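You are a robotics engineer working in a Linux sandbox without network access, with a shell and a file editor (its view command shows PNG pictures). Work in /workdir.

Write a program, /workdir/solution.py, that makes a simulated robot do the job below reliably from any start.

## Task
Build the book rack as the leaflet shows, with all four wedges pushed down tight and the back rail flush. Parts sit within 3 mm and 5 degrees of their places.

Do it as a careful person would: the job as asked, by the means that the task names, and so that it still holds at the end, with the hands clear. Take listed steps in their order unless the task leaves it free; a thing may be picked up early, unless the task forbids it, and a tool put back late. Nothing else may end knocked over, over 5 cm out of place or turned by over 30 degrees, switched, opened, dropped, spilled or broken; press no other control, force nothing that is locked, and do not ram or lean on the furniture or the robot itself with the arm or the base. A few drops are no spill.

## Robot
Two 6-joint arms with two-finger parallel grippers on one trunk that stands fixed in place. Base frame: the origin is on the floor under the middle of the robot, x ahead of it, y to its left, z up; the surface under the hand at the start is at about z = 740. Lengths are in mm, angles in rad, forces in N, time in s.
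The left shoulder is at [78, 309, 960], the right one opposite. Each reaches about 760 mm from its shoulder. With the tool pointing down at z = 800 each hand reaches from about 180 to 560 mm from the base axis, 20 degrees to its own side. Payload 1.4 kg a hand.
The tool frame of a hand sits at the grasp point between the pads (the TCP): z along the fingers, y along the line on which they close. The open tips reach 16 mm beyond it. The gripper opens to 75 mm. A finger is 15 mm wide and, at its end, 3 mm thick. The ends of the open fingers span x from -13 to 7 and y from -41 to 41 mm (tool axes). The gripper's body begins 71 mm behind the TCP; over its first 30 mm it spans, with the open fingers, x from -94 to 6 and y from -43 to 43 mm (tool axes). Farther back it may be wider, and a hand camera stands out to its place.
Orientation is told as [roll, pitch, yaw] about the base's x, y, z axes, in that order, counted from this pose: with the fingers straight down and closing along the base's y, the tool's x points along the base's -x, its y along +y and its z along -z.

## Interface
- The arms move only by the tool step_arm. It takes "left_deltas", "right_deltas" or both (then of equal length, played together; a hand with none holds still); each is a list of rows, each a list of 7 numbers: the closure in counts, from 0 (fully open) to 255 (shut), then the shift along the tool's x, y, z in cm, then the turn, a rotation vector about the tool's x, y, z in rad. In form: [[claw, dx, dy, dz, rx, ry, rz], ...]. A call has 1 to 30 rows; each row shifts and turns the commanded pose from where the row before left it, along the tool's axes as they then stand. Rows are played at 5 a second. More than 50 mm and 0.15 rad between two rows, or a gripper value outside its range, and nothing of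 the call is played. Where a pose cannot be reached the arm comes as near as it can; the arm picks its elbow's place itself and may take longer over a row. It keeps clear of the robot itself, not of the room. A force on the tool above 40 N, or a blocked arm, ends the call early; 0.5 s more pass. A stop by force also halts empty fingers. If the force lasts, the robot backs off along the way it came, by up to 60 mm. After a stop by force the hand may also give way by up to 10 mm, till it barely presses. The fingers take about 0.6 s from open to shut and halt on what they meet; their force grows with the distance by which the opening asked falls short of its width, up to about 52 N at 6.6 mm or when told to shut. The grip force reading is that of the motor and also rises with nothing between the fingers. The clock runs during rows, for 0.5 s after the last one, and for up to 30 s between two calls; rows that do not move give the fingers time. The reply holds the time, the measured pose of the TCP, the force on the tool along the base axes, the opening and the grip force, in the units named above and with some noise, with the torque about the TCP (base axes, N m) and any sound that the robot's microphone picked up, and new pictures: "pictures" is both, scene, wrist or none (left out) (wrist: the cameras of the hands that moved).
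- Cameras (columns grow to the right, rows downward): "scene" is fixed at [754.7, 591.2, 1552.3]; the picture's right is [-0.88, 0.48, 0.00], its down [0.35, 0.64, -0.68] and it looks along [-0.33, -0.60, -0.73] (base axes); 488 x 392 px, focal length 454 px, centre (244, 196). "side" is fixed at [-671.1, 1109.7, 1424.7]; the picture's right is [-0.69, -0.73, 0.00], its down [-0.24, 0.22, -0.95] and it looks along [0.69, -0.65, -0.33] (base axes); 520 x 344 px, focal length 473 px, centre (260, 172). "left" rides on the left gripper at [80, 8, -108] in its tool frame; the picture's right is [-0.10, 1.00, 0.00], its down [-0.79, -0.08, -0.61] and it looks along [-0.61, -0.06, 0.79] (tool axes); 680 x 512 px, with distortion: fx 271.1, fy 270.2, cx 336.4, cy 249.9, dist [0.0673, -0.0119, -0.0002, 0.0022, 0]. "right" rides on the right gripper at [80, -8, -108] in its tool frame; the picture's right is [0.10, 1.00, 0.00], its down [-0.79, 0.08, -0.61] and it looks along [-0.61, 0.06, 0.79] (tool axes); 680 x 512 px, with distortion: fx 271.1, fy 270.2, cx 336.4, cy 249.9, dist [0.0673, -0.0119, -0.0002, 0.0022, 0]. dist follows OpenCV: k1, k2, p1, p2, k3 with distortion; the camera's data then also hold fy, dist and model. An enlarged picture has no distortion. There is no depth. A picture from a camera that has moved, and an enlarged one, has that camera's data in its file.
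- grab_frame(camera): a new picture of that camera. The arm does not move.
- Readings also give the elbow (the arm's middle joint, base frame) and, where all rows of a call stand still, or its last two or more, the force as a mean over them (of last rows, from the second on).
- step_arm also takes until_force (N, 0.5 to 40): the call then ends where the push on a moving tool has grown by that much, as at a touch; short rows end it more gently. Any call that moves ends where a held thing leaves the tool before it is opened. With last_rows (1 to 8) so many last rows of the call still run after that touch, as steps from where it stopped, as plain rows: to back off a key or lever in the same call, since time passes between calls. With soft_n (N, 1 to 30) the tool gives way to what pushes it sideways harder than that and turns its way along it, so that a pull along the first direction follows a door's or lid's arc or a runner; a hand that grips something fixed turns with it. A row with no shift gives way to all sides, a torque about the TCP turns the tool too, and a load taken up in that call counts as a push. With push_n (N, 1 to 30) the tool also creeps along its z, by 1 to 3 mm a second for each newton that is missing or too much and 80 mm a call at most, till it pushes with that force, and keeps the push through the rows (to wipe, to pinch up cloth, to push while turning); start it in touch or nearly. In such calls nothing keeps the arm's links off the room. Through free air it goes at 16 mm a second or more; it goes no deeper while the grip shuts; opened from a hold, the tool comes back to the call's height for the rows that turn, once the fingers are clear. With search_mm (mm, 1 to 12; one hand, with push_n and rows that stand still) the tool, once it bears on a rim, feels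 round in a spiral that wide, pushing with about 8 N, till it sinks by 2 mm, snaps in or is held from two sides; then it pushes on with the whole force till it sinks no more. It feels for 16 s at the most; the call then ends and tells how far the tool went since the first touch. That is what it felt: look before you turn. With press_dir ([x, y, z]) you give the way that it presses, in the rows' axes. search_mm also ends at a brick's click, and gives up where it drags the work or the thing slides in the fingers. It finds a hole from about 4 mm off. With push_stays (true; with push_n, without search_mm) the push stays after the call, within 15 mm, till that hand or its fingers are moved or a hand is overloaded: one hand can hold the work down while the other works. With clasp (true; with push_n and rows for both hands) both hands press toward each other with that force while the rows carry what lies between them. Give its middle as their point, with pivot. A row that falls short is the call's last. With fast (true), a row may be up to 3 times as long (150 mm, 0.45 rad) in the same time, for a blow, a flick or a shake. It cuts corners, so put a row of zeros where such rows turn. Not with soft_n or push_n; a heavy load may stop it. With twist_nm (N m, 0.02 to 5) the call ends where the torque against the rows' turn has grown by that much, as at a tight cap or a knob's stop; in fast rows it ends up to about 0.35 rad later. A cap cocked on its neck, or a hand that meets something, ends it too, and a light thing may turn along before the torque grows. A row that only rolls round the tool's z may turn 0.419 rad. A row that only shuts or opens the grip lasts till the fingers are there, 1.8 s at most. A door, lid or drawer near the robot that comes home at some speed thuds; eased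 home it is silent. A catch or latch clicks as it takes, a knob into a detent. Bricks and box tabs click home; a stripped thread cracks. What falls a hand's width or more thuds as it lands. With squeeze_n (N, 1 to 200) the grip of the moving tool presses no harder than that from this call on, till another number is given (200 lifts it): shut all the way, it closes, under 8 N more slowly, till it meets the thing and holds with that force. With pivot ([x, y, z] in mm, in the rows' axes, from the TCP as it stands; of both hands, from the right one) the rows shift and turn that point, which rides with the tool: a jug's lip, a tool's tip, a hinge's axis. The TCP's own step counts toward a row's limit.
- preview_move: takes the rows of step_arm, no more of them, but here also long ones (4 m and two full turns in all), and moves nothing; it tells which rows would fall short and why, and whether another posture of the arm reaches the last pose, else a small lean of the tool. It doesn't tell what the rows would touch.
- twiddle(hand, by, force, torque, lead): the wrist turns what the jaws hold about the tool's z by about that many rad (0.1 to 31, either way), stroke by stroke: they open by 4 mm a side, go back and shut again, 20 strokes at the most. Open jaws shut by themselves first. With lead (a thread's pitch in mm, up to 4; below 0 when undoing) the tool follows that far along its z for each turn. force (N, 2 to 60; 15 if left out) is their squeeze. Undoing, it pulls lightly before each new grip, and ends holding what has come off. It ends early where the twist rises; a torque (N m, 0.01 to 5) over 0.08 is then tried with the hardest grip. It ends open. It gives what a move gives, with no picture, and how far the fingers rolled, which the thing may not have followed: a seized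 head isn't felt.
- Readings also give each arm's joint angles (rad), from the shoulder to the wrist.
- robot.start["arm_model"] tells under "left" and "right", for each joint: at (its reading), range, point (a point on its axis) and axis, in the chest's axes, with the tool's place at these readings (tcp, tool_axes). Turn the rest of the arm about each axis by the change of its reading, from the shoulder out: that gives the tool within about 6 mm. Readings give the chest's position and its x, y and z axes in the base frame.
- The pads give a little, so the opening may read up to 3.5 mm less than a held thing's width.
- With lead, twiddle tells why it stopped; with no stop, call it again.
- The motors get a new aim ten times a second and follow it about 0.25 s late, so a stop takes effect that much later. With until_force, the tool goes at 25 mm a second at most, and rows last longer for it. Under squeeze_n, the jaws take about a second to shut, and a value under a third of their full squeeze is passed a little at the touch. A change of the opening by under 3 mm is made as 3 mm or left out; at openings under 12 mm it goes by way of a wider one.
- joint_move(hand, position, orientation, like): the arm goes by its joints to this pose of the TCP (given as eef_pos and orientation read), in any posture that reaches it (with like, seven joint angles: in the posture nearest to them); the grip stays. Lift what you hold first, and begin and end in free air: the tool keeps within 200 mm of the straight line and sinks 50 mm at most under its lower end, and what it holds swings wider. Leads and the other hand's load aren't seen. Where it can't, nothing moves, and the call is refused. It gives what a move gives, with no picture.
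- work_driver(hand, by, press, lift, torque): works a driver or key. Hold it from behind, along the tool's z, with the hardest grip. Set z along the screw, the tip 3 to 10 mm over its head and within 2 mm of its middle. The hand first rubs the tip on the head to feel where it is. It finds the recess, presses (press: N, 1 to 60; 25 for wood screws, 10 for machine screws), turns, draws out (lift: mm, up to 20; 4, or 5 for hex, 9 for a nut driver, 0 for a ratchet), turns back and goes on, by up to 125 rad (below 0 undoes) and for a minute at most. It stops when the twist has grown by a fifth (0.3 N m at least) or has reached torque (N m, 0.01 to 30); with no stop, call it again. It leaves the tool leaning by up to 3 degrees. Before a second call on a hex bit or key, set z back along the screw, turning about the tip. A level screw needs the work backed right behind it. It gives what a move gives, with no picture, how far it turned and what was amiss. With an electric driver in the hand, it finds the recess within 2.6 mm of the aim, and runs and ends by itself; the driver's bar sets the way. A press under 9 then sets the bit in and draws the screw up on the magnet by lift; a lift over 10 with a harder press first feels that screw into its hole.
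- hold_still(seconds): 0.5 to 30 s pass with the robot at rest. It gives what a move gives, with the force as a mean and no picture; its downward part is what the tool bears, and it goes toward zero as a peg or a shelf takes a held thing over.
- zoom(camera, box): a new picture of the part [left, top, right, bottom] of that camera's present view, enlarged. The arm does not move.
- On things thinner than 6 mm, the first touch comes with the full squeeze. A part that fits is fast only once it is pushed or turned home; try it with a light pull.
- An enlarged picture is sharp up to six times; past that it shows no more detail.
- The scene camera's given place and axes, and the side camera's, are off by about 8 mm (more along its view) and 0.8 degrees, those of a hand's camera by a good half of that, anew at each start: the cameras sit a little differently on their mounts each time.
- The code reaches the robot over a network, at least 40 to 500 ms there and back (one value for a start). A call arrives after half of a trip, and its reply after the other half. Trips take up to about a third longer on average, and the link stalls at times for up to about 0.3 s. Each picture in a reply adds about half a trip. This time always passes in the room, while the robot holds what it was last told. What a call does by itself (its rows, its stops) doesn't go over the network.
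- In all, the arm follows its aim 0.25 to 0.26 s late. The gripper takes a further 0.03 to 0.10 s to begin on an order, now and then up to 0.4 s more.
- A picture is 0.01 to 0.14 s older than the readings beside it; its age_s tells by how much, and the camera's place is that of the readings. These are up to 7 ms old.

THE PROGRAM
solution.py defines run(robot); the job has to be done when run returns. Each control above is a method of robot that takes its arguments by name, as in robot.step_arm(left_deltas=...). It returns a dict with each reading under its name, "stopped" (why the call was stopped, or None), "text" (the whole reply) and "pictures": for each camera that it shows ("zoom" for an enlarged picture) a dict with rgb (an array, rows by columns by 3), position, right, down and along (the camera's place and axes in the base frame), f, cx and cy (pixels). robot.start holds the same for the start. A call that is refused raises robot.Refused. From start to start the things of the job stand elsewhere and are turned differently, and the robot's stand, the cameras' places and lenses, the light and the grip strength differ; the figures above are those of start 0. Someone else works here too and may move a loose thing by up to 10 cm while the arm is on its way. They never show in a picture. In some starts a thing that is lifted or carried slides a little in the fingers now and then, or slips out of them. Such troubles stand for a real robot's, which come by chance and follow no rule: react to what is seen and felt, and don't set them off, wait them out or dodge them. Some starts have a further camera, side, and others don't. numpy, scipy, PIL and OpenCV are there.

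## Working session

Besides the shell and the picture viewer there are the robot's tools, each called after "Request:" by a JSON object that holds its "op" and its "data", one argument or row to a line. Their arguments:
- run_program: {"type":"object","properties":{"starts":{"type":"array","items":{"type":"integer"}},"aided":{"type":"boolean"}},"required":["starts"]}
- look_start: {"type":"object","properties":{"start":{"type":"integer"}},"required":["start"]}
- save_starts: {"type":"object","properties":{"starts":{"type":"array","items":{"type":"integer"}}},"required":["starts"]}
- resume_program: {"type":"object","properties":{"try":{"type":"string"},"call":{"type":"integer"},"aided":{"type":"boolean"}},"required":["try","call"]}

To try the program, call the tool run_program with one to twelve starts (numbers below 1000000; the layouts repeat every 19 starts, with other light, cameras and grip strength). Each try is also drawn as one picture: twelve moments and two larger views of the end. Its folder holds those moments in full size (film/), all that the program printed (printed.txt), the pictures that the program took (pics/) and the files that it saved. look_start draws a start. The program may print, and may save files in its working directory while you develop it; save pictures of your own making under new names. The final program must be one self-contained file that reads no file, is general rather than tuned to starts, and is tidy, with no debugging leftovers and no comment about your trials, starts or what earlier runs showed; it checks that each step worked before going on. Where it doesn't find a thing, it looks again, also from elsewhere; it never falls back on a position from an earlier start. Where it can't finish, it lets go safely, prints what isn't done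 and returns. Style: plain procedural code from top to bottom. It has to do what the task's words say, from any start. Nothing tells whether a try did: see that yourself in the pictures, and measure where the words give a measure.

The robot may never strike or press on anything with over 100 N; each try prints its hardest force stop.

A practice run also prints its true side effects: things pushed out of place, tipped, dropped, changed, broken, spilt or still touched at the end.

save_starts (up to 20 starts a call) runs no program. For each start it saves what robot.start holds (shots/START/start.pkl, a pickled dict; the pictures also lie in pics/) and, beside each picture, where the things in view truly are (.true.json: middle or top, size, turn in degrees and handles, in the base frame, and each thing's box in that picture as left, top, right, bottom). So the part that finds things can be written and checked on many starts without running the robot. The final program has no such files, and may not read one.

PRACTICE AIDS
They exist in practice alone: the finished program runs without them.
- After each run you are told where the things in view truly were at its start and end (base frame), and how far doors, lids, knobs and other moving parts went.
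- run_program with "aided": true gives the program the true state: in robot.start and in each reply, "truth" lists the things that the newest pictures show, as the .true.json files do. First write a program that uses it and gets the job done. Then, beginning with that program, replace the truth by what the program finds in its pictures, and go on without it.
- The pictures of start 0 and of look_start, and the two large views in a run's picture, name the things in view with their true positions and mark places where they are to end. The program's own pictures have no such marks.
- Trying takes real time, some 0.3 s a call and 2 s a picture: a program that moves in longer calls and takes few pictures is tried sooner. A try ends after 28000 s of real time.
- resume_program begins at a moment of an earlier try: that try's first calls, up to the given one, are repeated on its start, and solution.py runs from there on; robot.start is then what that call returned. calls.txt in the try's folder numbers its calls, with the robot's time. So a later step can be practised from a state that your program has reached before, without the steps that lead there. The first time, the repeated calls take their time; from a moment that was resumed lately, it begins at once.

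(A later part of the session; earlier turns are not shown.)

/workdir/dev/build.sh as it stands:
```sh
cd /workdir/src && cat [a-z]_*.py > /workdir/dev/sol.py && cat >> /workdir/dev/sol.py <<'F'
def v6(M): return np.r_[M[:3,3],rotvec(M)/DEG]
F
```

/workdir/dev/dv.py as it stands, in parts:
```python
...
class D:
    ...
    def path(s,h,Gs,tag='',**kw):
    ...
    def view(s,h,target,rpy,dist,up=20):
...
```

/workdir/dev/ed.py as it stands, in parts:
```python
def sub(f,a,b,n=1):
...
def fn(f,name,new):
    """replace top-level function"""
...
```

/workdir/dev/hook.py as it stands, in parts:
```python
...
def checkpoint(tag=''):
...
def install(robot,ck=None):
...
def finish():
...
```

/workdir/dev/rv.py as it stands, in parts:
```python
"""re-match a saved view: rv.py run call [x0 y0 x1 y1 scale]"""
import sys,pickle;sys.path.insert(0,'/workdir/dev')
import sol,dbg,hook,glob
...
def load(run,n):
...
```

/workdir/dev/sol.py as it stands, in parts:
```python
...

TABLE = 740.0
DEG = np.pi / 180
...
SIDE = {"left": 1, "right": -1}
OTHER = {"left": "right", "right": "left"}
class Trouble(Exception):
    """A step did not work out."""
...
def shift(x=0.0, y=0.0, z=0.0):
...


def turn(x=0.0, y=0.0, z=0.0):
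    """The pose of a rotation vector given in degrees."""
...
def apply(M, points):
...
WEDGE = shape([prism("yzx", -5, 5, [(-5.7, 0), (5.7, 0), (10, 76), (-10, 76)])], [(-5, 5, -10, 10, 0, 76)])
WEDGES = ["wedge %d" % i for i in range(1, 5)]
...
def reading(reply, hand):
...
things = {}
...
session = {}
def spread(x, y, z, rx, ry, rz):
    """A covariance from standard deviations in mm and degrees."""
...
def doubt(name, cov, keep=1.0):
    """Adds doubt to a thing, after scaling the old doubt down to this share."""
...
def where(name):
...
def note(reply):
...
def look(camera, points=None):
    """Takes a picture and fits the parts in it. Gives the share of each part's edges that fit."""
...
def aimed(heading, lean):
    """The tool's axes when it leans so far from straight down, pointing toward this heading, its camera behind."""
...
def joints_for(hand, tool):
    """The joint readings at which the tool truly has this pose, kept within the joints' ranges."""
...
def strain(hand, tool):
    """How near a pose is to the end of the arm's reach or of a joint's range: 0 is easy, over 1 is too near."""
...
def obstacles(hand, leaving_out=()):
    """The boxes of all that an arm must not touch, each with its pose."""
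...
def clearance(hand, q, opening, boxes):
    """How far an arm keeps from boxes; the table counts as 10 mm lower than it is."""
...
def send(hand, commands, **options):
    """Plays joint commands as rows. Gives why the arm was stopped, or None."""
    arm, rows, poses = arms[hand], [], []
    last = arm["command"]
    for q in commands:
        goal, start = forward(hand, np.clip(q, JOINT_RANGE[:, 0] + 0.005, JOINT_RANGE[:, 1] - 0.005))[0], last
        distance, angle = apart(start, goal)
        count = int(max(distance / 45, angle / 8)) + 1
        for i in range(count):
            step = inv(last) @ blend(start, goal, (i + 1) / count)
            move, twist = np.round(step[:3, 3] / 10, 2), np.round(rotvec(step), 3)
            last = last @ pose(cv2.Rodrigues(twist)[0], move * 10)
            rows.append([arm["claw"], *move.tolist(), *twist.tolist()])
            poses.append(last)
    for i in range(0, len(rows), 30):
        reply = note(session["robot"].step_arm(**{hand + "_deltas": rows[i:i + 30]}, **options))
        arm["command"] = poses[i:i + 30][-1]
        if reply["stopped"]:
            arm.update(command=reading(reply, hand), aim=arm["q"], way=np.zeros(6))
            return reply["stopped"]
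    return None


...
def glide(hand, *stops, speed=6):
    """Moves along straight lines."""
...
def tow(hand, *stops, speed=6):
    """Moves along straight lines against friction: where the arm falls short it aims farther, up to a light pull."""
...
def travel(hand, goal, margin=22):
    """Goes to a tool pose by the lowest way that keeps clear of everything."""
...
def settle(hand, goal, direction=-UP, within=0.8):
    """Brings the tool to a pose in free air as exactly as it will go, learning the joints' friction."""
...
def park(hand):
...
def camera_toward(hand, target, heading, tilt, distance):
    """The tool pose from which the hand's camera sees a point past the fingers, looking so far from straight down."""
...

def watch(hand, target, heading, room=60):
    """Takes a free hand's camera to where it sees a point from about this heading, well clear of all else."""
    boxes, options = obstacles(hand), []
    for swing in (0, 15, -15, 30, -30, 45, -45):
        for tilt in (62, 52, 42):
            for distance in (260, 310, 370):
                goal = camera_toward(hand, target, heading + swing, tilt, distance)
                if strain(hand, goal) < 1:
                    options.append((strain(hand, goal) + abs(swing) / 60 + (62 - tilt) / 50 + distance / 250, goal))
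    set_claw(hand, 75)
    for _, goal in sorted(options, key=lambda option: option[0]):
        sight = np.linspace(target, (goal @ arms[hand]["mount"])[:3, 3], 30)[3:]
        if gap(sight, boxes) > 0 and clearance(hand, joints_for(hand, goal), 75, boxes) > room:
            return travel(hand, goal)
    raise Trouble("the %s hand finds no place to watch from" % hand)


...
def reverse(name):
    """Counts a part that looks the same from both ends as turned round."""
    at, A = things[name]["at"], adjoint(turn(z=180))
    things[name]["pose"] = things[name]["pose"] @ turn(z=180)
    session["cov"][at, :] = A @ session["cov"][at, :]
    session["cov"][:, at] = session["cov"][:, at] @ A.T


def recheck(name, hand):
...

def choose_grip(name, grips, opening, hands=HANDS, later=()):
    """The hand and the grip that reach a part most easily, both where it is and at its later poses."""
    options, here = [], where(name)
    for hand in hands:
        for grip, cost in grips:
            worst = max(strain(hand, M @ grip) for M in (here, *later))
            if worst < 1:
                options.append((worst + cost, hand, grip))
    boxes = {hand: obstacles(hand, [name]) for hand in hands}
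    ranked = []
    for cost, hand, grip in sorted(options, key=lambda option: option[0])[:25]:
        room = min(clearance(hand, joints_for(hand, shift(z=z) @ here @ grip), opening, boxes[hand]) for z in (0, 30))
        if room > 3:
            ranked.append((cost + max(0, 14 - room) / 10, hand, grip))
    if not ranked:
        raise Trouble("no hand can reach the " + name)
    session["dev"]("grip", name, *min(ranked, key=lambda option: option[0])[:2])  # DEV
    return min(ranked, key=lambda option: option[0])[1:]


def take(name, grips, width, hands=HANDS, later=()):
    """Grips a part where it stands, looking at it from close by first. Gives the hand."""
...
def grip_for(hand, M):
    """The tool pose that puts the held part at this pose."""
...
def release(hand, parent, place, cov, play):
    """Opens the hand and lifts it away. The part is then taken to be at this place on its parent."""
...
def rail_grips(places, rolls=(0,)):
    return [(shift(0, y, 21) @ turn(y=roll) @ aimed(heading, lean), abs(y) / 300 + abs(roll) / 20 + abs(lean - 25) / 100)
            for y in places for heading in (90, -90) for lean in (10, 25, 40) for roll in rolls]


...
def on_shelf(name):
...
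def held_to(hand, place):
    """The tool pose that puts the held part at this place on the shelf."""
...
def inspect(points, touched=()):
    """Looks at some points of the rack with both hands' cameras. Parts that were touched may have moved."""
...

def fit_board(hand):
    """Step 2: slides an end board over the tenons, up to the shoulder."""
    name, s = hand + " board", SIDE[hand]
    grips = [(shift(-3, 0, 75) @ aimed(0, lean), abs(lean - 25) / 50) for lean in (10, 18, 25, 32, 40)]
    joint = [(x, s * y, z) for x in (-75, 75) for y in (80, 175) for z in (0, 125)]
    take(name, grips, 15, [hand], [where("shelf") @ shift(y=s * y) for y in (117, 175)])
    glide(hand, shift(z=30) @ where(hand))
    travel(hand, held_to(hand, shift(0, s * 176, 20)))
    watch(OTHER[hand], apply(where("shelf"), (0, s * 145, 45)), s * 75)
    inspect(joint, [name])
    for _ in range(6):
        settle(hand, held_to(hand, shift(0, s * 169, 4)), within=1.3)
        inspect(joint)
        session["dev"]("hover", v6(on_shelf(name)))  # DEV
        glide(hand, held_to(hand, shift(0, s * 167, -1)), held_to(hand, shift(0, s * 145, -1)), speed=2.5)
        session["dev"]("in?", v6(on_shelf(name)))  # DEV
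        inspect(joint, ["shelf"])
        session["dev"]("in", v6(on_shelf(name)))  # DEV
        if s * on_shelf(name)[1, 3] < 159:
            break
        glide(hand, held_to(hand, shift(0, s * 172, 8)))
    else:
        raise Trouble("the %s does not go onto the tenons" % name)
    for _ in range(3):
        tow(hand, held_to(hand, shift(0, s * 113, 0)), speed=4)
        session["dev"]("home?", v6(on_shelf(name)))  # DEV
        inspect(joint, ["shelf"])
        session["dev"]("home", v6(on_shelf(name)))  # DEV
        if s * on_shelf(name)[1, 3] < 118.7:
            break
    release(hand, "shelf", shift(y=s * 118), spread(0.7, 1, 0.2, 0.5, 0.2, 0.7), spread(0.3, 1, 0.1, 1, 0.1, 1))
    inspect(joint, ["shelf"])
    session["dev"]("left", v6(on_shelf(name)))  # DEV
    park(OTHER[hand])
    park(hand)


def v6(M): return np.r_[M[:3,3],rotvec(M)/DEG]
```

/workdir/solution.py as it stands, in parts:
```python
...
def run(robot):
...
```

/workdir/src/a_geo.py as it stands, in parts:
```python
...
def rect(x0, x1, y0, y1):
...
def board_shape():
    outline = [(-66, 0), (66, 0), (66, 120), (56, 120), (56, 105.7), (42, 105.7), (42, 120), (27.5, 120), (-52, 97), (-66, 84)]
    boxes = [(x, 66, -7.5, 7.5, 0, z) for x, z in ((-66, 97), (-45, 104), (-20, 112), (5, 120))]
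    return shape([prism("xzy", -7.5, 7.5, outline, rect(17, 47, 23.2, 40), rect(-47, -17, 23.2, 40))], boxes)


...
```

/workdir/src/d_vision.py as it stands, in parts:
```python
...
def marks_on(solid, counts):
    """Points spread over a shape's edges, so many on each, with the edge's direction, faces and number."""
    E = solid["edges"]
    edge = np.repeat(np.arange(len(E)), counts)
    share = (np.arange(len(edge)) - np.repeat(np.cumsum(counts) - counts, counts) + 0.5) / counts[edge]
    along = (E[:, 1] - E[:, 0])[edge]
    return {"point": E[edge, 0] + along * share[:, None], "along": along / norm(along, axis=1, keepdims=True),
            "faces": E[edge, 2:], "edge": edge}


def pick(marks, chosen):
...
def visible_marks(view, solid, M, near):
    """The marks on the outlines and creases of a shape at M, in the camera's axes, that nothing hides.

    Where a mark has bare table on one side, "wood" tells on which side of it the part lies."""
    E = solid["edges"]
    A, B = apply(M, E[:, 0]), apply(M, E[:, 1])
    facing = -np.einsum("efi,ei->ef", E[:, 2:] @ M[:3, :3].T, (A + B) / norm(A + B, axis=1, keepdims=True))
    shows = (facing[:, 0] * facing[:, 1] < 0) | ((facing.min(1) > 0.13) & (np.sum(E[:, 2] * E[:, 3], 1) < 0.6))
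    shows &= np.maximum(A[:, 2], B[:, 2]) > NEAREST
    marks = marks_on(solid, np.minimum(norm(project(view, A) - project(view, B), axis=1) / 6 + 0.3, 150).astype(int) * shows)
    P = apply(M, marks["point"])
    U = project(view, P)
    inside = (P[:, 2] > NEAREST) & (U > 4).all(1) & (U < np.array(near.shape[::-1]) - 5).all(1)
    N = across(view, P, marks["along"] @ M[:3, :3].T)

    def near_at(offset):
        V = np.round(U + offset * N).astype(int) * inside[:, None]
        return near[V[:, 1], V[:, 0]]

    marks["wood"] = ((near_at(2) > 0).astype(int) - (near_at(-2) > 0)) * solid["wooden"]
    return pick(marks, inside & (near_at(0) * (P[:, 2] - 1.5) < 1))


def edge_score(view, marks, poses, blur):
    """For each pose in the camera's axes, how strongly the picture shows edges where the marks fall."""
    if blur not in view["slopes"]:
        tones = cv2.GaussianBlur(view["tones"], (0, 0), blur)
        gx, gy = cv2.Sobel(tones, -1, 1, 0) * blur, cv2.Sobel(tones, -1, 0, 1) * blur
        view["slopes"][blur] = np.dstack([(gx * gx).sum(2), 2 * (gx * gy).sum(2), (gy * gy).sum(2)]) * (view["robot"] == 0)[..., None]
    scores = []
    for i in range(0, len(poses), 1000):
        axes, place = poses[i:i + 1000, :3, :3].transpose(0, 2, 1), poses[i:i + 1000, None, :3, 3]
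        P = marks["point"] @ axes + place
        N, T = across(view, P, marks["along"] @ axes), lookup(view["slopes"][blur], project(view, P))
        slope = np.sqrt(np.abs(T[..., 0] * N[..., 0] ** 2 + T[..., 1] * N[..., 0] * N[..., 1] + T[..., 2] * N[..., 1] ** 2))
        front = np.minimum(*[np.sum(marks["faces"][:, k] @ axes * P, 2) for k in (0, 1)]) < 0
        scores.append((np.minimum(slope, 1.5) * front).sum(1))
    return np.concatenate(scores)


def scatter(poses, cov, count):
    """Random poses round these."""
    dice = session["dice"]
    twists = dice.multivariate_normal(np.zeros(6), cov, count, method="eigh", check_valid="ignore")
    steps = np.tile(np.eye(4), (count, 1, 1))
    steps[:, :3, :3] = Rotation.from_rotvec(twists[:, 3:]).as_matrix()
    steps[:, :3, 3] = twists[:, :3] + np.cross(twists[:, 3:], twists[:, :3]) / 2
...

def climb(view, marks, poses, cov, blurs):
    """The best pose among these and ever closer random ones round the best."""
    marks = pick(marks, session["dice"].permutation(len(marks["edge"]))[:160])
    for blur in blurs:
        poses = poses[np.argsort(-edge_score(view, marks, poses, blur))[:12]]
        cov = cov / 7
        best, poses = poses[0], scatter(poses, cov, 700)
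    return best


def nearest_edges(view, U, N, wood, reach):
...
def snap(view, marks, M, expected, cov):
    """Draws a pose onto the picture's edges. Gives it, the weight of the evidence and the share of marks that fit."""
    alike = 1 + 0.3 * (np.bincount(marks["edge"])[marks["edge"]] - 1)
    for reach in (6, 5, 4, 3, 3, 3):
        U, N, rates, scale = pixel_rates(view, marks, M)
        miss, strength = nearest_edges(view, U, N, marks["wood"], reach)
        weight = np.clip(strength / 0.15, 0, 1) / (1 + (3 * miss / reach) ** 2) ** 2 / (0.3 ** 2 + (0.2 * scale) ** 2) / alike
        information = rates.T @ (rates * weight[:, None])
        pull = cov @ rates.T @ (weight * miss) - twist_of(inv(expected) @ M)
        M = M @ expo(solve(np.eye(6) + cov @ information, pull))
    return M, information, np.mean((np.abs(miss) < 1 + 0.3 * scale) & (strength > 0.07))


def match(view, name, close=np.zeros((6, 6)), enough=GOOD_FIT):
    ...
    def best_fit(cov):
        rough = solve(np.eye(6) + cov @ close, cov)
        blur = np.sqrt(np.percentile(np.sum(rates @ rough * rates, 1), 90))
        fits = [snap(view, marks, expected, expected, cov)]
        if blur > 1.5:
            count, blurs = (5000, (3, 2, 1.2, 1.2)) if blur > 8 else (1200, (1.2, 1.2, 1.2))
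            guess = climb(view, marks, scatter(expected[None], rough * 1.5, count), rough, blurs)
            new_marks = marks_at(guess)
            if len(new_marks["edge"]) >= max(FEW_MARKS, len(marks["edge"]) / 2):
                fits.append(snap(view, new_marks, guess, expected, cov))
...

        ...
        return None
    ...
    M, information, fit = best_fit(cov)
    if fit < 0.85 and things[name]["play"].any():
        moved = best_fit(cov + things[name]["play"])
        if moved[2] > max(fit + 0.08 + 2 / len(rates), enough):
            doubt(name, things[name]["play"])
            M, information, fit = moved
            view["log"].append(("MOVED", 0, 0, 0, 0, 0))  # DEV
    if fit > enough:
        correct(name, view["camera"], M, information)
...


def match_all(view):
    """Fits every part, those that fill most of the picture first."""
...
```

View /workdir/pics/m.png

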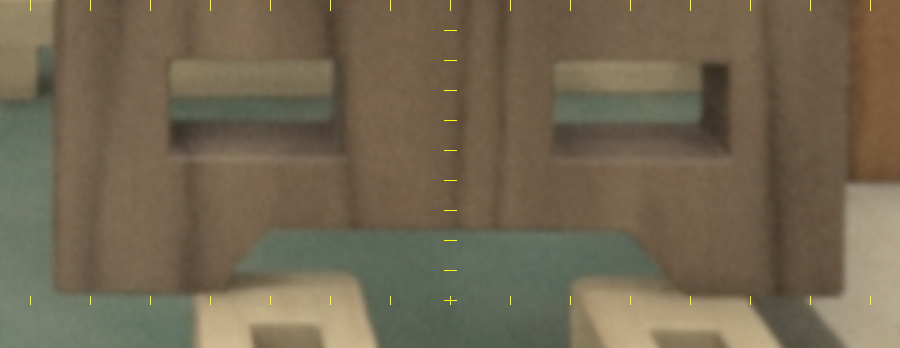

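```bash
cd /workdir; cat > /tmp/e.py <<'E'
import sys;sys.path.insert(0,'/workdir/dev')
from ed import *
sub('a_geo.py','''    outline = [(-66, 0), (66, 0), (66, 120), (56, 120), (56, 105.7), (42, 105.7), (42, 120), (27.5, 120), (-52, 97), (-66, 84)]''',
'''    outline = [(-66, 0), (-39, 0), (-30, 11), (30, 11), (39, 0), (66, 0), (66, 120), (56, 120), (56, 105.7), (42, 105.7), (42, 120),
               (27.5, 120), (-52, 97), (-66, 84)]''')
sub('a_geo.py','rect(17, 47, 23.2, 40), rect(-47, -17, 23.2, 40)','rect(17.3, 46.7, 23.7, 40), rect(-46.7, -17.3, 23.7, 40)')
sub('d_vision.py','''"faces": E[edge, 2:], "edge": edge}''','''"faces": E[edge, 2:], "edge": edge}''')
sub('d_vision.py','''    marks["wood"] = (''','''    marks["rim"] = (facing.min(1) < 0)[marks["edge"]]
    marks["wood"] = (''')
sub('d_vision.py','''    return M, information, np.mean((np.abs(miss) < 1 + 0.3 * scale) & (strength > 0.07))''',
'''    fits = (np.abs(miss) < 1 + 0.3 * scale) & (strength > 0.07)
    return M, information, np.average(fits, weights=np.where(marks["rim"], 1, 0.25) / np.sqrt(alike))''')
sub('d_vision.py','''    if fit < 0.85 and things[name]["play"].any():
        moved = best_fit(cov + things[name]["play"])
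        if moved[2] > max(fit + 0.08 + 2 / len(rates), enough):
            doubt(name, things[name]["play"])
            M, information, fit = moved
            view["log"].append(("MOVED", 0, 0, 0, 0, 0))  # DEV
''','''    for play, poor in ((things[name]["play"], 0.85), (things[name]["play"] * 16, 0.75)):
        if fit < poor and play.any() and len(rates) > 25:
            moved = best_fit(cov + play)
            if moved[2] > max(fit + 0.08 + 2 / len(rates), poor - 0.2):
                doubt(name, play)
                M, information, fit = moved
                view["log"].append(("MOVED", 0, 0, 0, 0, 0))  # DEV
''')
E
python3 /tmp/e.py; sh dev/build.sh; cat > /tmp/t.py <<'E'
import sys;sys.path.insert(0,'/workdir/dev')
from rv import *
import cProfile,pstats,time
def go():
  for n in (4,5,9,16,61,74,75,87,88,92,93,110,111,115):
    t=time.process_time();v=load('018_start3',n);match_all(v);print(n,'%.1f'%(time.process_time()-t),dbg.lg(v))
cProfile.run('go()','/tmp/p');pstats.Stats('/tmp/p').sort_stats('cumtime').print_stats(18)
E
python3 /tmp/t.py | cut -c1-260
```

```text
4 0.4 stands:163/0/0.99/1 leftB:72/0/0.92/1 rightB:70/0/0.98/0 divider:40/0/0.92/0 w1:16/0/0.87/0 w2:16/0/0.93/0 w3:16/0/0.93/0 w4:15/0/0.95/0
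5 0.9 shelf:176/0/0.77/0 shelf:176/2/0.80/0 stands:148/0/0.96/0 leftB:63/0/0.92/0 rightB:62/0/0.94/0 divider:32/0/0.89/0 w2:13/0/0.92/0 w3:13/0/0.92/0 w4:13/0/0.95/0 w1:11/0/0.90/0
9 2.4 shelf:260/4/0.88/9 stands:169/1/1.00/8 leftB:23/0/0.73/6 rightB:55/0/0.83/1 rightB:55/1/0.88/13 w1:44/0/0.44/0 w1:44/2/0.50/0 w1:44/9/0.70/3 MOVED:0/0/0.00/0 w2:43/1/0.47/2 w2:43/2/0.43/1 w2:43/9/0.69/2 MOVED:0/0/0.00/0 w3:36/1/0.75/0 w3:36/3/0.77/1 w3:3
16 1.1 shelf:163/3/0.88/3 stands:132/1/1.00/14 rightB:61/0/0.89/2 rail:78/0/1.00/4 divider:73/1/0.93/7 leftB:19/0/0.73/0 w1:22/0/0.86/1 w2:10/0/0.91/0
61 0.5 leftB:121/6/0.93/2 stands:78/0/0.99/2
74 4.1 shelf:313/7/0.86/4 stands:265/1/0.95/15 leftB:124/6/0.74/1 leftB:124/8/0.75/1 leftB:124/22/0.73/1 w2:65/1/0.49/1 w2:65/4/0.49/0 w2:65/14/0.66/1 MOVED:0/0/0.00/0 w1:59/0/0.40/1 w1:59/3/0.68/3 MOVED:0/0/0.00/0 w1:59/13/0.70/1 w3:52/1/0.26/1 w3:52/4/0.56/2
75 1.8 shelf:258/9/1.00/1 leftB:261/2/0.90/17 stands:79/0/1.00/3
87 4.5 shelf:344/12/0.27/2 shelf:344/17/0.37/20 shelf:344/47/0.83/13 MOVED:0/0/0.00/0 stands:229/2/0.99/10 leftB:104/1/0.28/0 leftB:104/5/0.82/14 MOVED:0/0/0.00/0 rightB:74/0/0.79/9 rightB:74/2/0.87/4 w1:72/1/0.37/1 w1:72/4/0.52/2 w1:72/14/0.64/8 MOVED:0/0/0.0
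88 2.6 shelf:109/12/0.55/2 shelf:109/17/0.61/0 shelf:109/48/0.51/0 leftB:186/4/0.96/20 stands:43/1/1.00/23 w2:10/1/1.00/3 w3:13/1/1.00/2 w4:11/0/1.00/0
92 5.5 shelf:298/18/0.23/0 shelf:298/24/0.23/0 shelf:298/69/0.87/7 MOVED:0/0/0.00/0 leftB:214/6/0.12/8 leftB:214/11/0.14/21 leftB:214/37/0.18/11 stands:234/3/0.99/5 w1:80/1/0.62/1 w1:80/4/0.62/0 w1:80/17/0.69/0
93 4.1 shelf:142/5/0.62/1 shelf:142/13/0.62/0 shelf:142/47/0.94/5 MOVED:0/0/0.00/0 leftB:269/3/0.26/19 leftB:269/5/0.27/12 leftB:269/16/0.42/14 stands:47/2/0.60/2 w1:36/1/0.62/6 w1:36/2/0.64/3 w1:36/7/0.69/1 w2:22/2/0.96/2 w3:19/1/0.96/1 w4:17/0/1.00/2
110 3.9 shelf:248/9/0.32/12 shelf:248/14/0.58/23 shelf:248/48/0.99/4 MOVED:0/0/0.00/0 rightB:244/11/0.87/3 rail:41/3/0.96/15 stands:88/1/1.00/3 divider:95/0/0.97/3
111 2.1 shelf:326/5/0.56/28 shelf:326/11/0.84/11 MOVED:0/0/0.00/0 rightB:134/2/0.99/5 rail:201/1/1.00/5 stands:62/0/0.98/1 divider:52/0/0.98/1 leftB:11/1/0.00/0
115 3.8 shelf:252/2/0.56/24 shelf:252/12/0.96/3 MOVED:0/0/0.00/0 rightB:237/4/0.09/1 rightB:237/9/0.57/32 rightB:237/34/0.85/3 MOVED:0/0/0.00/0 rail:64/1/1.00/3 divider:90/0/0.88/0 stands:75/0/1.00/2
Fri Dec 25 11:21:19 2026    /tmp/p

         1463364 function calls (1452314 primitive calls) in 38.091 seconds

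   Ordered by: cumulative time
   List reduced from 340 to 18 due to restriction <18>

   ncalls  tottime  percall  cumtime  percall filename:lineno(function)
        1    0.000    0.000   38.091   38.091 {built-in method builtins.exec}
        1    0.005    0.005   38.091   38.091 <string>:1(<module>)
        1    0.027    0.027   38.086   38.086 /tmp/t.py:4(go)
       14    0.007    0.001   37.154    2.654 /workdir/dev/sol.py:616(match_all)
       95    0.071    0.001   36.901    0.388 /workdir/dev/sol.py:572(match)
      129    0.019    0.000   32.290    0.250 /workdir/dev/sol.py:584(best_fit)
       68    0.079    0.001   26.986    0.397 /workdir/dev/sol.py:526(climb)
      237    8.035    0.034   26.445    0.112 /workdir/dev/sol.py:499(edge_score)
     2004    2.603    0.001    9.923    0.005 /workdir/dev/sol.py:388(across)
    16611    8.270    0.000    8.587    0.001 /workdir/dev/sol.py:384(project)
    53423    5.444    0.000    5.444    0.000 {method 'reduce' of 'numpy.ufunc' objects}
      197    0.212    0.001    3.999    0.020 /workdir/dev/sol.py:558(snap)
      272    1.876    0.007    3.784    0.014 /workdir/dev/sol.py:431(nearness)
     1619    0.271    0.000    2.291    0.001 /workdir/dev/sol.py:394(lookup)
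     1619    1.784    0.001    1.784    0.001 {remap}
```

```bash
cd /workdir; cat > /tmp/e.py <<'E'
import sys;sys.path.insert(0,'/workdir/dev')
from ed import *
fn('d_vision.py','edge_score','''
def edge_score(view, marks, poses, blur):
    """For each pose in the camera's axes, how strongly the picture shows edges where the marks fall."""
    if blur not in view["slopes"]:
        tones = cv2.GaussianBlur(view["tones"], (0, 0), blur)
        gx, gy = cv2.Sobel(tones, -1, 1, 0) * blur, cv2.Sobel(tones, -1, 0, 1) * blur
        free = view["robot"] == 0
        view["slopes"][blur] = [(a * b) @ np.ones(3, np.float32) * free for a, b in ((gx, gx), (gx, 2 * gy), (gy, gy))]
    points, along, faces = (marks[key].astype(np.float32) for key in ("point", "along", "faces"))
    scores = []
    for i in range(0, len(poses), 250):
        M = poses[i:i + 250, :3].astype(np.float32)
        rows = (view["K"].astype(np.float32) @ M).transpose(1, 0, 2)
        (u, v, w), (du, dv, dw) = rows[..., :3] @ points.T + rows[..., 3:], rows[..., :3] @ along.T
        u, v = u / np.maximum(w, 1), v / np.maximum(w, 1)
        nx, ny = v * dw - dv, du - u * dw
        xx, xy, yy = (cv2.remap(image, u, v, cv2.INTER_LINEAR) for image in view["slopes"][blur])
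        slope = np.sqrt(np.abs(xx * nx * nx + xy * nx * ny + yy * ny * ny) / (nx * nx + ny * ny + 1e-9))
        eye = -np.einsum("nij,ni->nj", M[..., :3], M[..., 3])
        front = np.logical_or(*[eye @ faces[:, k].T > np.sum(points * faces[:, k], 1) for k in (0, 1)])
        scores.append((np.minimum(slope, 1.5) * front) @ marks["worth"].astype(np.float32))
    return np.concatenate(scores)
''')
sub('d_vision.py','''"faces": E[edge, 2:], "edge": edge}''','''"faces": E[edge, 2:], "edge": edge, "worth": (0.7 + 0.3 * counts[edge]) ** -0.5}''')
sub('d_vision.py','''    alike = 1 + 0.3 * (np.bincount(marks["edge"])[marks["edge"]] - 1)
''','''    alike = 0.7 + 0.3 * np.bincount(marks["edge"])[marks["edge"]]
''')
fn('d_vision.py','climb','''
def climb(view, marks, poses, cov, blurs):
    """The best pose among these and ever closer random ones round the best."""
    marks = pick(marks, session["dice"].permutation(len(marks["edge"]))[:160])
    for blur in blurs:
        poses = poses[np.argsort(-edge_score(view, marks, poses, blur))[:max(12, len(poses) // 150)]]
        cov = cov / 7
        best, poses = poses[0], scatter(poses, cov, 60 * len(poses))
    return best
''')
sub('d_vision.py','''            count, blurs = (5000, (3, 2, 1.2, 1.2)) if blur > 8 else (1200, (1.2, 1.2, 1.2))
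''','''            count, blurs = (16000, (3, 3, 2, 1.2, 1.2)) if blur > 25 else (5000, (3, 2, 1.2, 1.2)) if blur > 8 else (1200, (1.2, 1.2, 1.2))
''')
sub('d_vision.py','''        if blur > 1.5:''','''        if blur > 1.5 and fits[0][2] < 0.95:''')
E
python3 /tmp/e.py; sh dev/build.sh; python3 /tmp/t.py | cut -c1-200
```

```text
4 0.4 stands:163/0/0.99/1 leftB:72/0/0.92/1 rightB:70/0/0.98/0 divider:40/0/0.92/0 w1:16/0/0.87/0 w2:16/0/0.93/0 w3:16/0/0.93/0 w4:15/0/0.95/0
5 0.7 shelf:176/0/0.77/0 shelf:176/2/0.77/0 stands:148/0/0.96/0 leftB:63/0/0.92/0 rightB:62/0/0.94/0 divider:32/0/0.89/0 w2:13/0/0.92/0 w3:13/0/0.92/0 w4:13/0/0.95/0 w1:11/0/0.90/0
9 1.5 shelf:260/4/0.90/9 stands:169/1/1.00/8 leftB:23/0/0.73/6 rightB:55/0/0.83/1 rightB:55/1/0.88/13 w1:44/0/0.44/0 w1:44/2/0.50/0 w1:44/9/0.72/2 MOVED:0/0/0.00/0 w2:43/1/0.46/3 w2:43/2/0.47/1 w2:43/
16 0.9 shelf:163/3/0.92/3 stands:133/1/1.00/13 rightB:61/0/0.89/2 rail:78/0/1.00/4 divider:73/1/0.93/7 leftB:19/0/0.73/0 w1:22/0/0.86/1 w2:10/0/0.91/0
61 0.3 leftB:121/6/0.93/2 stands:78/0/0.99/2
74 2.0 shelf:313/7/0.86/4 stands:265/1/0.95/15 leftB:124/6/0.74/1 leftB:124/8/0.82/10 leftB:124/22/0.80/6 w2:65/1/0.49/1 w2:65/4/0.49/0 w2:65/14/0.66/1 MOVED:0/0/0.00/0 w1:59/0/0.40/1 w1:59/3/0.67/3 M
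75 0.6 shelf:258/9/1.00/1 leftB:261/2/0.90/17 stands:79/0/1.00/3
87 2.4 shelf:344/12/0.21/1 shelf:344/17/0.29/17 shelf:344/47/0.83/13 MOVED:0/0/0.00/0 stands:227/2/1.00/11 leftB:104/1/0.28/0 leftB:104/5/0.85/14 MOVED:0/0/0.00/0 rightB:74/0/0.81/8 rightB:74/2/0.87/4
88 1.7 shelf:109/12/0.67/1 shelf:109/17/0.52/1 shelf:109/48/0.70/0 leftB:187/4/0.96/17 stands:43/1/1.00/25 w2:10/1/1.00/3 w3:13/1/1.00/2 w4:11/0/1.00/0
92 2.9 shelf:298/18/0.23/0 shelf:298/24/0.28/11 shelf:298/69/0.86/8 MOVED:0/0/0.00/0 leftB:211/6/0.16/23 leftB:211/11/0.15/19 leftB:211/37/0.21/9 stands:233/3/0.99/6 w1:79/1/0.63/1 w1:79/4/0.67/0 w1:7
93 2.0 shelf:142/5/0.62/1 shelf:142/13/0.62/0 shelf:142/47/0.94/5 MOVED:0/0/0.00/0 leftB:269/3/0.23/5 leftB:269/5/0.25/11 leftB:269/16/0.80/35 MOVED:0/0/0.00/0 stands:47/2/0.97/3 w1:20/1/1.00/8 w2:19/
110 1.2 shelf:248/9/0.29/9 shelf:248/14/0.93/56 MOVED:0/0/0.00/0 rightB:240/10/0.88/6 rail:42/3/0.98/8 stands:88/1/1.00/4 divider:95/0/0.95/3
111 0.9 shelf:326/5/0.56/27 shelf:326/11/0.83/11 MOVED:0/0/0.00/0 rightB:134/2/0.99/5 rail:201/1/1.00/5 stands:62/0/0.98/1 divider:52/0/0.98/1 leftB:11/1/0.00/0
115 1.9 shelf:252/2/0.53/24 shelf:252/12/0.95/3 MOVED:0/0/0.00/0 rightB:237/4/0.13/30 rightB:237/9/0.42/28 rightB:237/34/0.84/3 MOVED:0/0/0.00/0 rail:64/1/1.00/3 divider:90/0/0.88/0 stands:75/0/1.00/2
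Fri Dec 25 11:22:33 2026    /tmp/p

         1449908 function calls (1438860 primitive calls) in 19.916 seconds

   Ordered by: cumulative time
   List reduced from 336 to 18 due to restriction <18>

   ncalls  tottime  percall  cumtime  percall filename:lineno(function)
        1    0.000    0.000   19.916   19.916 {built-in method builtins.exec}
        1    0.004    0.004   19.915   19.915 <string>:1(<module>)
        1    0.021    0.021   19.912   19.912 /tmp/t.py:4(go)
       14    0.007    0.000   18.987    1.356 /workdir/dev/sol.py:622(match_all)
       95    0.066    0.001   18.737    0.197 /workdir/dev/sol.py:578(match)
      126    0.018    0.000   14.161    0.112 /workdir/dev/sol.py:590(best_fit)
       58    0.043    0.001    9.295    0.160 /workdir/dev/sol.py:532(climb)
      210    4.112    0.020    8.787    0.042 /workdir/dev/sol.py:499(edge_score)
     6672    4.083    0.001    4.083    0.001 {remap}
     7424    0.041    0.000    3.822    0.001 /workdir/dev/sol.py:514(<genexpr>)
      262    1.786    0.007    3.645    0.014 /workdir/dev/sol.py:431(nearness)
      184    0.196    0.001    3.620    0.020 /workdir/dev/sol.py:564(snap)
      153    0.084    0.001    1.551    0.010 /workdir/dev/sol.py:587(marks_at)
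     1104    0.665    0.001    1.410    0.001 /workdir/dev/sol.py:542(nearest_edges)
6344/2076    0.071    0.000    1.079    0.001 /workdir/dev/sol.py:271(frame)
       82    0.057    0.001    0.985    0.012 /workdir/dev/sol.py:300(correct)
      716    0.235    0.000    0.918    0.001 /workdir/dev/sol.py:205(forward)
       14    0.003    0.000    0.901    0.064 /workdir/dev/rv.py:5(load)
```

```bash
cd /workdir; cat > /tmp/e.py <<'E'
import sys;sys.path.insert(0,'/workdir/dev')
from ed import *
sub('e_motion.py','''        if reply["stopped"]:
            arm.update(command=reading(reply, hand), aim=arm["q"], way=np.zeros(6))
            return reply["stopped"]
''','''        short = [text for key, text in reply.items() if key.startswith(hand + " hand out of reach")]
        if short and not reply["stopped"]:
            session["dev"]("SHORT", short)  # DEV
            note(session["robot"].joint_move(hand=hand, position=reply[hand + "_eef_pos"], orientation=reply[hand + "_orientation"]))
        if short or reply["stopped"]:
            arm.update(command=reading(reply, hand), aim=arm["q"], way=np.zeros(6))
            return reply["stopped"] or short[0]
''')
sub('f_steps.py','''def watch(hand, target, heading, room=60):''','''def watch(hand, target, heading, room):''')
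sub('f_steps.py','''(260, 310, 370)''','''(260, 310, 360, 420)''')
fn('g_hands.py','choose_grip','''
def choose_grip(name, grips, opening, hands, later):
    """The hand and the grip that reach a part most easily, both where it is and at its later poses."""
    options = []
    for hand in hands:
        for yaw in (0, 180) if name in WEDGES + ["rail"] else (0,):
            for grip, cost in grips:
                here = where(name) @ turn(z=yaw)
                worst = max(strain(hand, M @ grip) for M in (here, *later))
                if worst < 1:
                    options.append((worst + cost, hand, grip, yaw))
    boxes = {hand: obstacles(hand, [name]) for hand in hands}
    ranked = []
    for cost, hand, grip, yaw in sorted(options, key=lambda option: option[0])[:25]:
        room = min(clearance(hand, joints_for(hand, shift(z=z) @ where(name) @ turn(z=yaw) @ grip), opening, boxes[hand]) for z in (0, 30))
        if room > 3:
            ranked.append((cost + max(0, 14 - room) / 10, hand, grip, yaw))
    if not ranked:
        raise Trouble("no hand can reach the " + name)
    cost, hand, grip, yaw = min(ranked, key=lambda option: option[0])
    session["dev"]("grip", name, cost, hand, yaw)  # DEV
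    if yaw:
        reverse(name)
    return hand, grip
''')
sub('g_hands.py','''    session["cov"][:, at] = session["cov"][:, at] @ A.T
''','''    session["cov"][:, at] = session["cov"][:, at] @ A.T
    things[name]["play"] = A @ things[name]["play"] @ A.T
''')
sub('h_steps.py','for y in places for heading in (90, -90) for lean','for y in places for heading in (90,) for lean')
fn('h_steps.py','fit_board','''
def fit_board(hand):
    """Step 2: slides an end board over the tenons, up to the shoulder."""
    name, s = hand + " board", SIDE[hand]
    grips = [(shift(-3, 0, 75) @ aimed(0, lean), abs(lean - 25) / 50) for lean in (10, 18, 25, 32, 40)]
    joint = [(x, s * y, z) for x in (-75, 75) for y in (80, 175) for z in (0, 125)]
    take(name, grips, 15, [hand], [where("shelf") @ shift(y=s * y) for y in (117, 175)])
    glide(hand, shift(z=30) @ where(hand))
    travel(hand, held_to(hand, shift(0, s * 178, 20)))
    watch(OTHER[hand], apply(where("shelf"), (0, s * 145, 45)), s * 75, 135)
    inspect(joint, [name])
    aside = 0.0
    for _ in range(12):
        settle(hand, held_to(hand, shift(aside, s * 169, 4)), within=1.3)
        inspect(joint)
        session["dev"]("hover", v6(on_shelf(name)))  # DEV
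        glide(hand, held_to(hand, shift(aside, s * 167, -1)), held_to(hand, shift(aside, s * 150, -1)), speed=2.5)
        inspect(joint, ["shelf"])
        session["dev"]("in", v6(on_shelf(name)))  # DEV
        if s * on_shelf(name)[1, 3] < 159.5:
            break
        aside = np.clip(aside - 0.6 * on_shelf(name)[0, 3], -3, 3)
        glide(hand, held_to(hand, shift(aside, s * 172, 8)))
    else:
        raise Trouble("the %s does not go onto the tenons" % name)
    for _ in range(3):
        tow(hand, held_to(hand, shift(0, s * 113, 0)), speed=4)
        things["shelf"]["pose"] = where("shelf") @ shift(y=s * min(0, s * on_shelf(name)[1, 3] - 117.5))
        inspect(joint, ["shelf"])
        session["dev"]("home", v6(on_shelf(name)))  # DEV
        if s * on_shelf(name)[1, 3] < 118.7:
            break
    release(hand, "shelf", shift(y=s * 118), spread(0.7, 1, 0.2, 0.5, 0.2, 0.7), spread(0.3, 1, 0.1, 1, 0.1, 1))
    inspect(joint, ["shelf"])
    session["dev"]("left", v6(on_shelf(name)))  # DEV
    park(OTHER[hand])
    park(hand)
''')
sub('a_geo.py','''TABLE = 740.0''','''cv2.setNumThreads(1)

TABLE = 740.0''')
E
python3 /tmp/e.py; sh dev/build.sh
cat > solution.py <<'E'
import sys
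sys.path.insert(0,'/workdir/dev')
import sol,hook
from sol import *
def run(robot):
    R=hook.install(robot,'/workdir/runs/018_start16/ck/0138.pkl')
    try:
        for n in WEDGES: things[n]['play']*=0
        take('wedge 4',[(shift(0,3,66)@aimed(-90,20),0)],10,['left'])
        glide('left',shift(z=45)@where('left'))
        hook.checkpoint('held')
        P=np.array([400,60,930.])
        for yaw,hd in ((0,70),(50,60),(-50,85)):
            travel('left',grip_for('left',shift(*P)@turn(z=yaw)))
            look('left');look('left',apply(where('wedge 4'),WEDGE['dots']))
            travel('right',camera_toward('right',P+(0,0,25),hd,75,230))
            look('right',apply(where('wedge 4'),WEDGE['dots']))
    except Trouble as e: print(e)
    finally: hook.finish()
E
```

```text
(no output)
```

Request:
{"op": "resume_program", "data": {
  "try": "018_start16",
  "call": 138
}}

```text
start 16: the program ran to its end; ended at 429 s after 27 calls; force stops 0; side effects: rack wedge is still touched; picture: runs/019_start16/film.png
truly, at the start (base frame, mm): maple shelf middle [544.0, -61.0, 759.0], turned 108.0 degrees; walnut end board middle [515.0, 255.0, 806.0], turned -90.0 degrees; walnut end board middle [515.0, -315.0, 806.0], turned -90.0 degrees; cherry wedge middle [340.0, 260.0, 782.0], turned -90.0 degrees; cherry wedge middle [340.0, 210.0, 782.0], turned -90.0 degrees; cherry wedge middle [340.0, 160.0, 782.0], turned -90.0 degrees; cherry wedge middle [340.0, 110.0, 782.0], turned -90.0 degrees; cherry divider middle [515.0, -385.0, 793.0], turned -90.0 degrees; notched back rail middle [315.0, -62.0, 754.0], turned -74.0 degrees; cherry cap middle [370.0, 490.0, 749.0], turned -90.0 degrees; cherry cap middle [425.0, 490.0, 749.0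], turned -90.0 degrees; cherry cap middle [480.0, 490.0, 749.0], turned -90.0 degrees
truly, at the end (base frame, mm): maple shelf middle [351.0, -121.0, 759.0], turned 89.0 degrees; walnut end board middle [353.0, -3.0, 800.0], turned -91.0 degrees; walnut end board middle [350.0, -239.0, 800.0], turned -91.0 degrees; cherry wedge middle [461.0, 27.0, 977.0], turned -138.0 degrees; cherry wedge middle [340.0, 210.0, 782.0], turned -90.0 degrees; cherry wedge middle [340.0, 160.0, 782.0], turned -90.0 degrees; cherry wedge middle [340.0, 110.0, 782.0], turned -90.0 degrees; cherry divider middle [515.0, -385.0, 793.0], turned -90.0 degrees; notched back rail middle [420.0, -478.0, 754.0], turned -180.0 degrees; book rack leaflet middle [784.0, 17.0, 873.0], turned -96.0 degrees
calls 165 pics 11 t 428.7 real 514
```

```bash
cd /workdir; cut -c1-150 runs/019_start16/dev.txt; ls runs/019_start16/ov
```

```text
138 0 grip wedge 4 0.0 left 0
142 373 see left camera stands:238/4/1.00/2 shelf:11/0/1.00/7 leftB:47/0/0.94/15 w4:30/2/0.94/3 w3:22/1/0.87/1 w2:17/0/0.95/0 w1:15/0/1.00/0
143 377 settle left [-0.08  0.16 -0.46  0.17 -0.01 -0.35] [3.13 0.43]
144 380 settle left [-0.03 -0.53 -0.1   0.25  0.16  0.23] [2.87 0.45]
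145 383 settle left [-0.09 -0.29  0.1   0.05  0.   -0.29] [1.04 0.32]
146 383 see left camera stands:223/4/1.00/2 leftB:24/0/0.93/1 w4:35/0/0.95/0 w3:24/0/0.85/1 w2:19/0/0.95/0 w1:15/0/0.92/0
147 386 grasp error [-0.21 -0.71 -0.98  0.26 -0.   -0.5 ]
148 388 closed 9.2 [-0.33 -0.71 -1.04  0.26 -0.   -0.5 ]
150 392 CHECKPOINT held real 423
152 397 see left camera shelf:105/3/0.95/2 leftB:89/0/0.95/48 rightB:12/0/0.86/0 w4:38/3/0.88/1 stands:35/0/1.00/4 divider:19/0/0.92/3
153 397 see left camera shelf:129/0/0.99/3 rightB:47/0/0.97/3 w4:124/1/0.89/1 leftB:128/0/0.94/1 stands:97/0/1.00/3 divider:27/0/1.00/1
155 404 see right camera w4:168/12/0.58/2 w4:168/15/0.80/5 MOVED:0/0/0.00/0
157 409 see left camera shelf:113/4/0.98/0 rightB:86/0/0.89/2 leftB:107/0/0.93/22 rail:67/0/0.98/1 stands:51/0/0.95/1 w4:43/4/0.70/5 w4:43/9/0.90/5 MO
158 409 see left camera w4:114/2/0.89/1 stands:88/0/1.00/1 divider:37/0/1.00/2 leftB:31/0/0.79/0 leftB:31/9/0.79/0 shelf:15/0/1.00/0
160 414 see right camera w4:116/11/0.34/7 w4:116/23/0.57/1 w4:116/81/0.54/0
162 421 see left camera shelf:146/2/0.84/3 shelf:146/4/0.84/2 stands:174/0/1.00/4 leftB:91/0/0.90/7 rightB:63/0/0.89/1 rail:53/0/1.00/0 divider:56/0/0
163 421 see left camera shelf:391/0/0.92/3 leftB:236/0/0.92/1 rightB:157/0/0.97/2 w4:116/1/0.84/0 w4:116/20/0.85/0
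165 429 see right camera w4:193/13/0.63/3 w4:193/18/0.33/2 w4:193/54/0.95/5 MOVED:0/0/0.00/0
0142.jpg
0142.pkl
0146.jpg
0146.pkl
0152.jpg
0152.pkl
0153.jpg
0153.pkl
0155.jpg
0155.pkl
0157.jpg
0157.pkl
0158.jpg
0158.pkl
0160.jpg
0160.pkl
0162.jpg
0162.pkl
0163.jpg
0163.pkl
0165.jpg
0165.pkl
```

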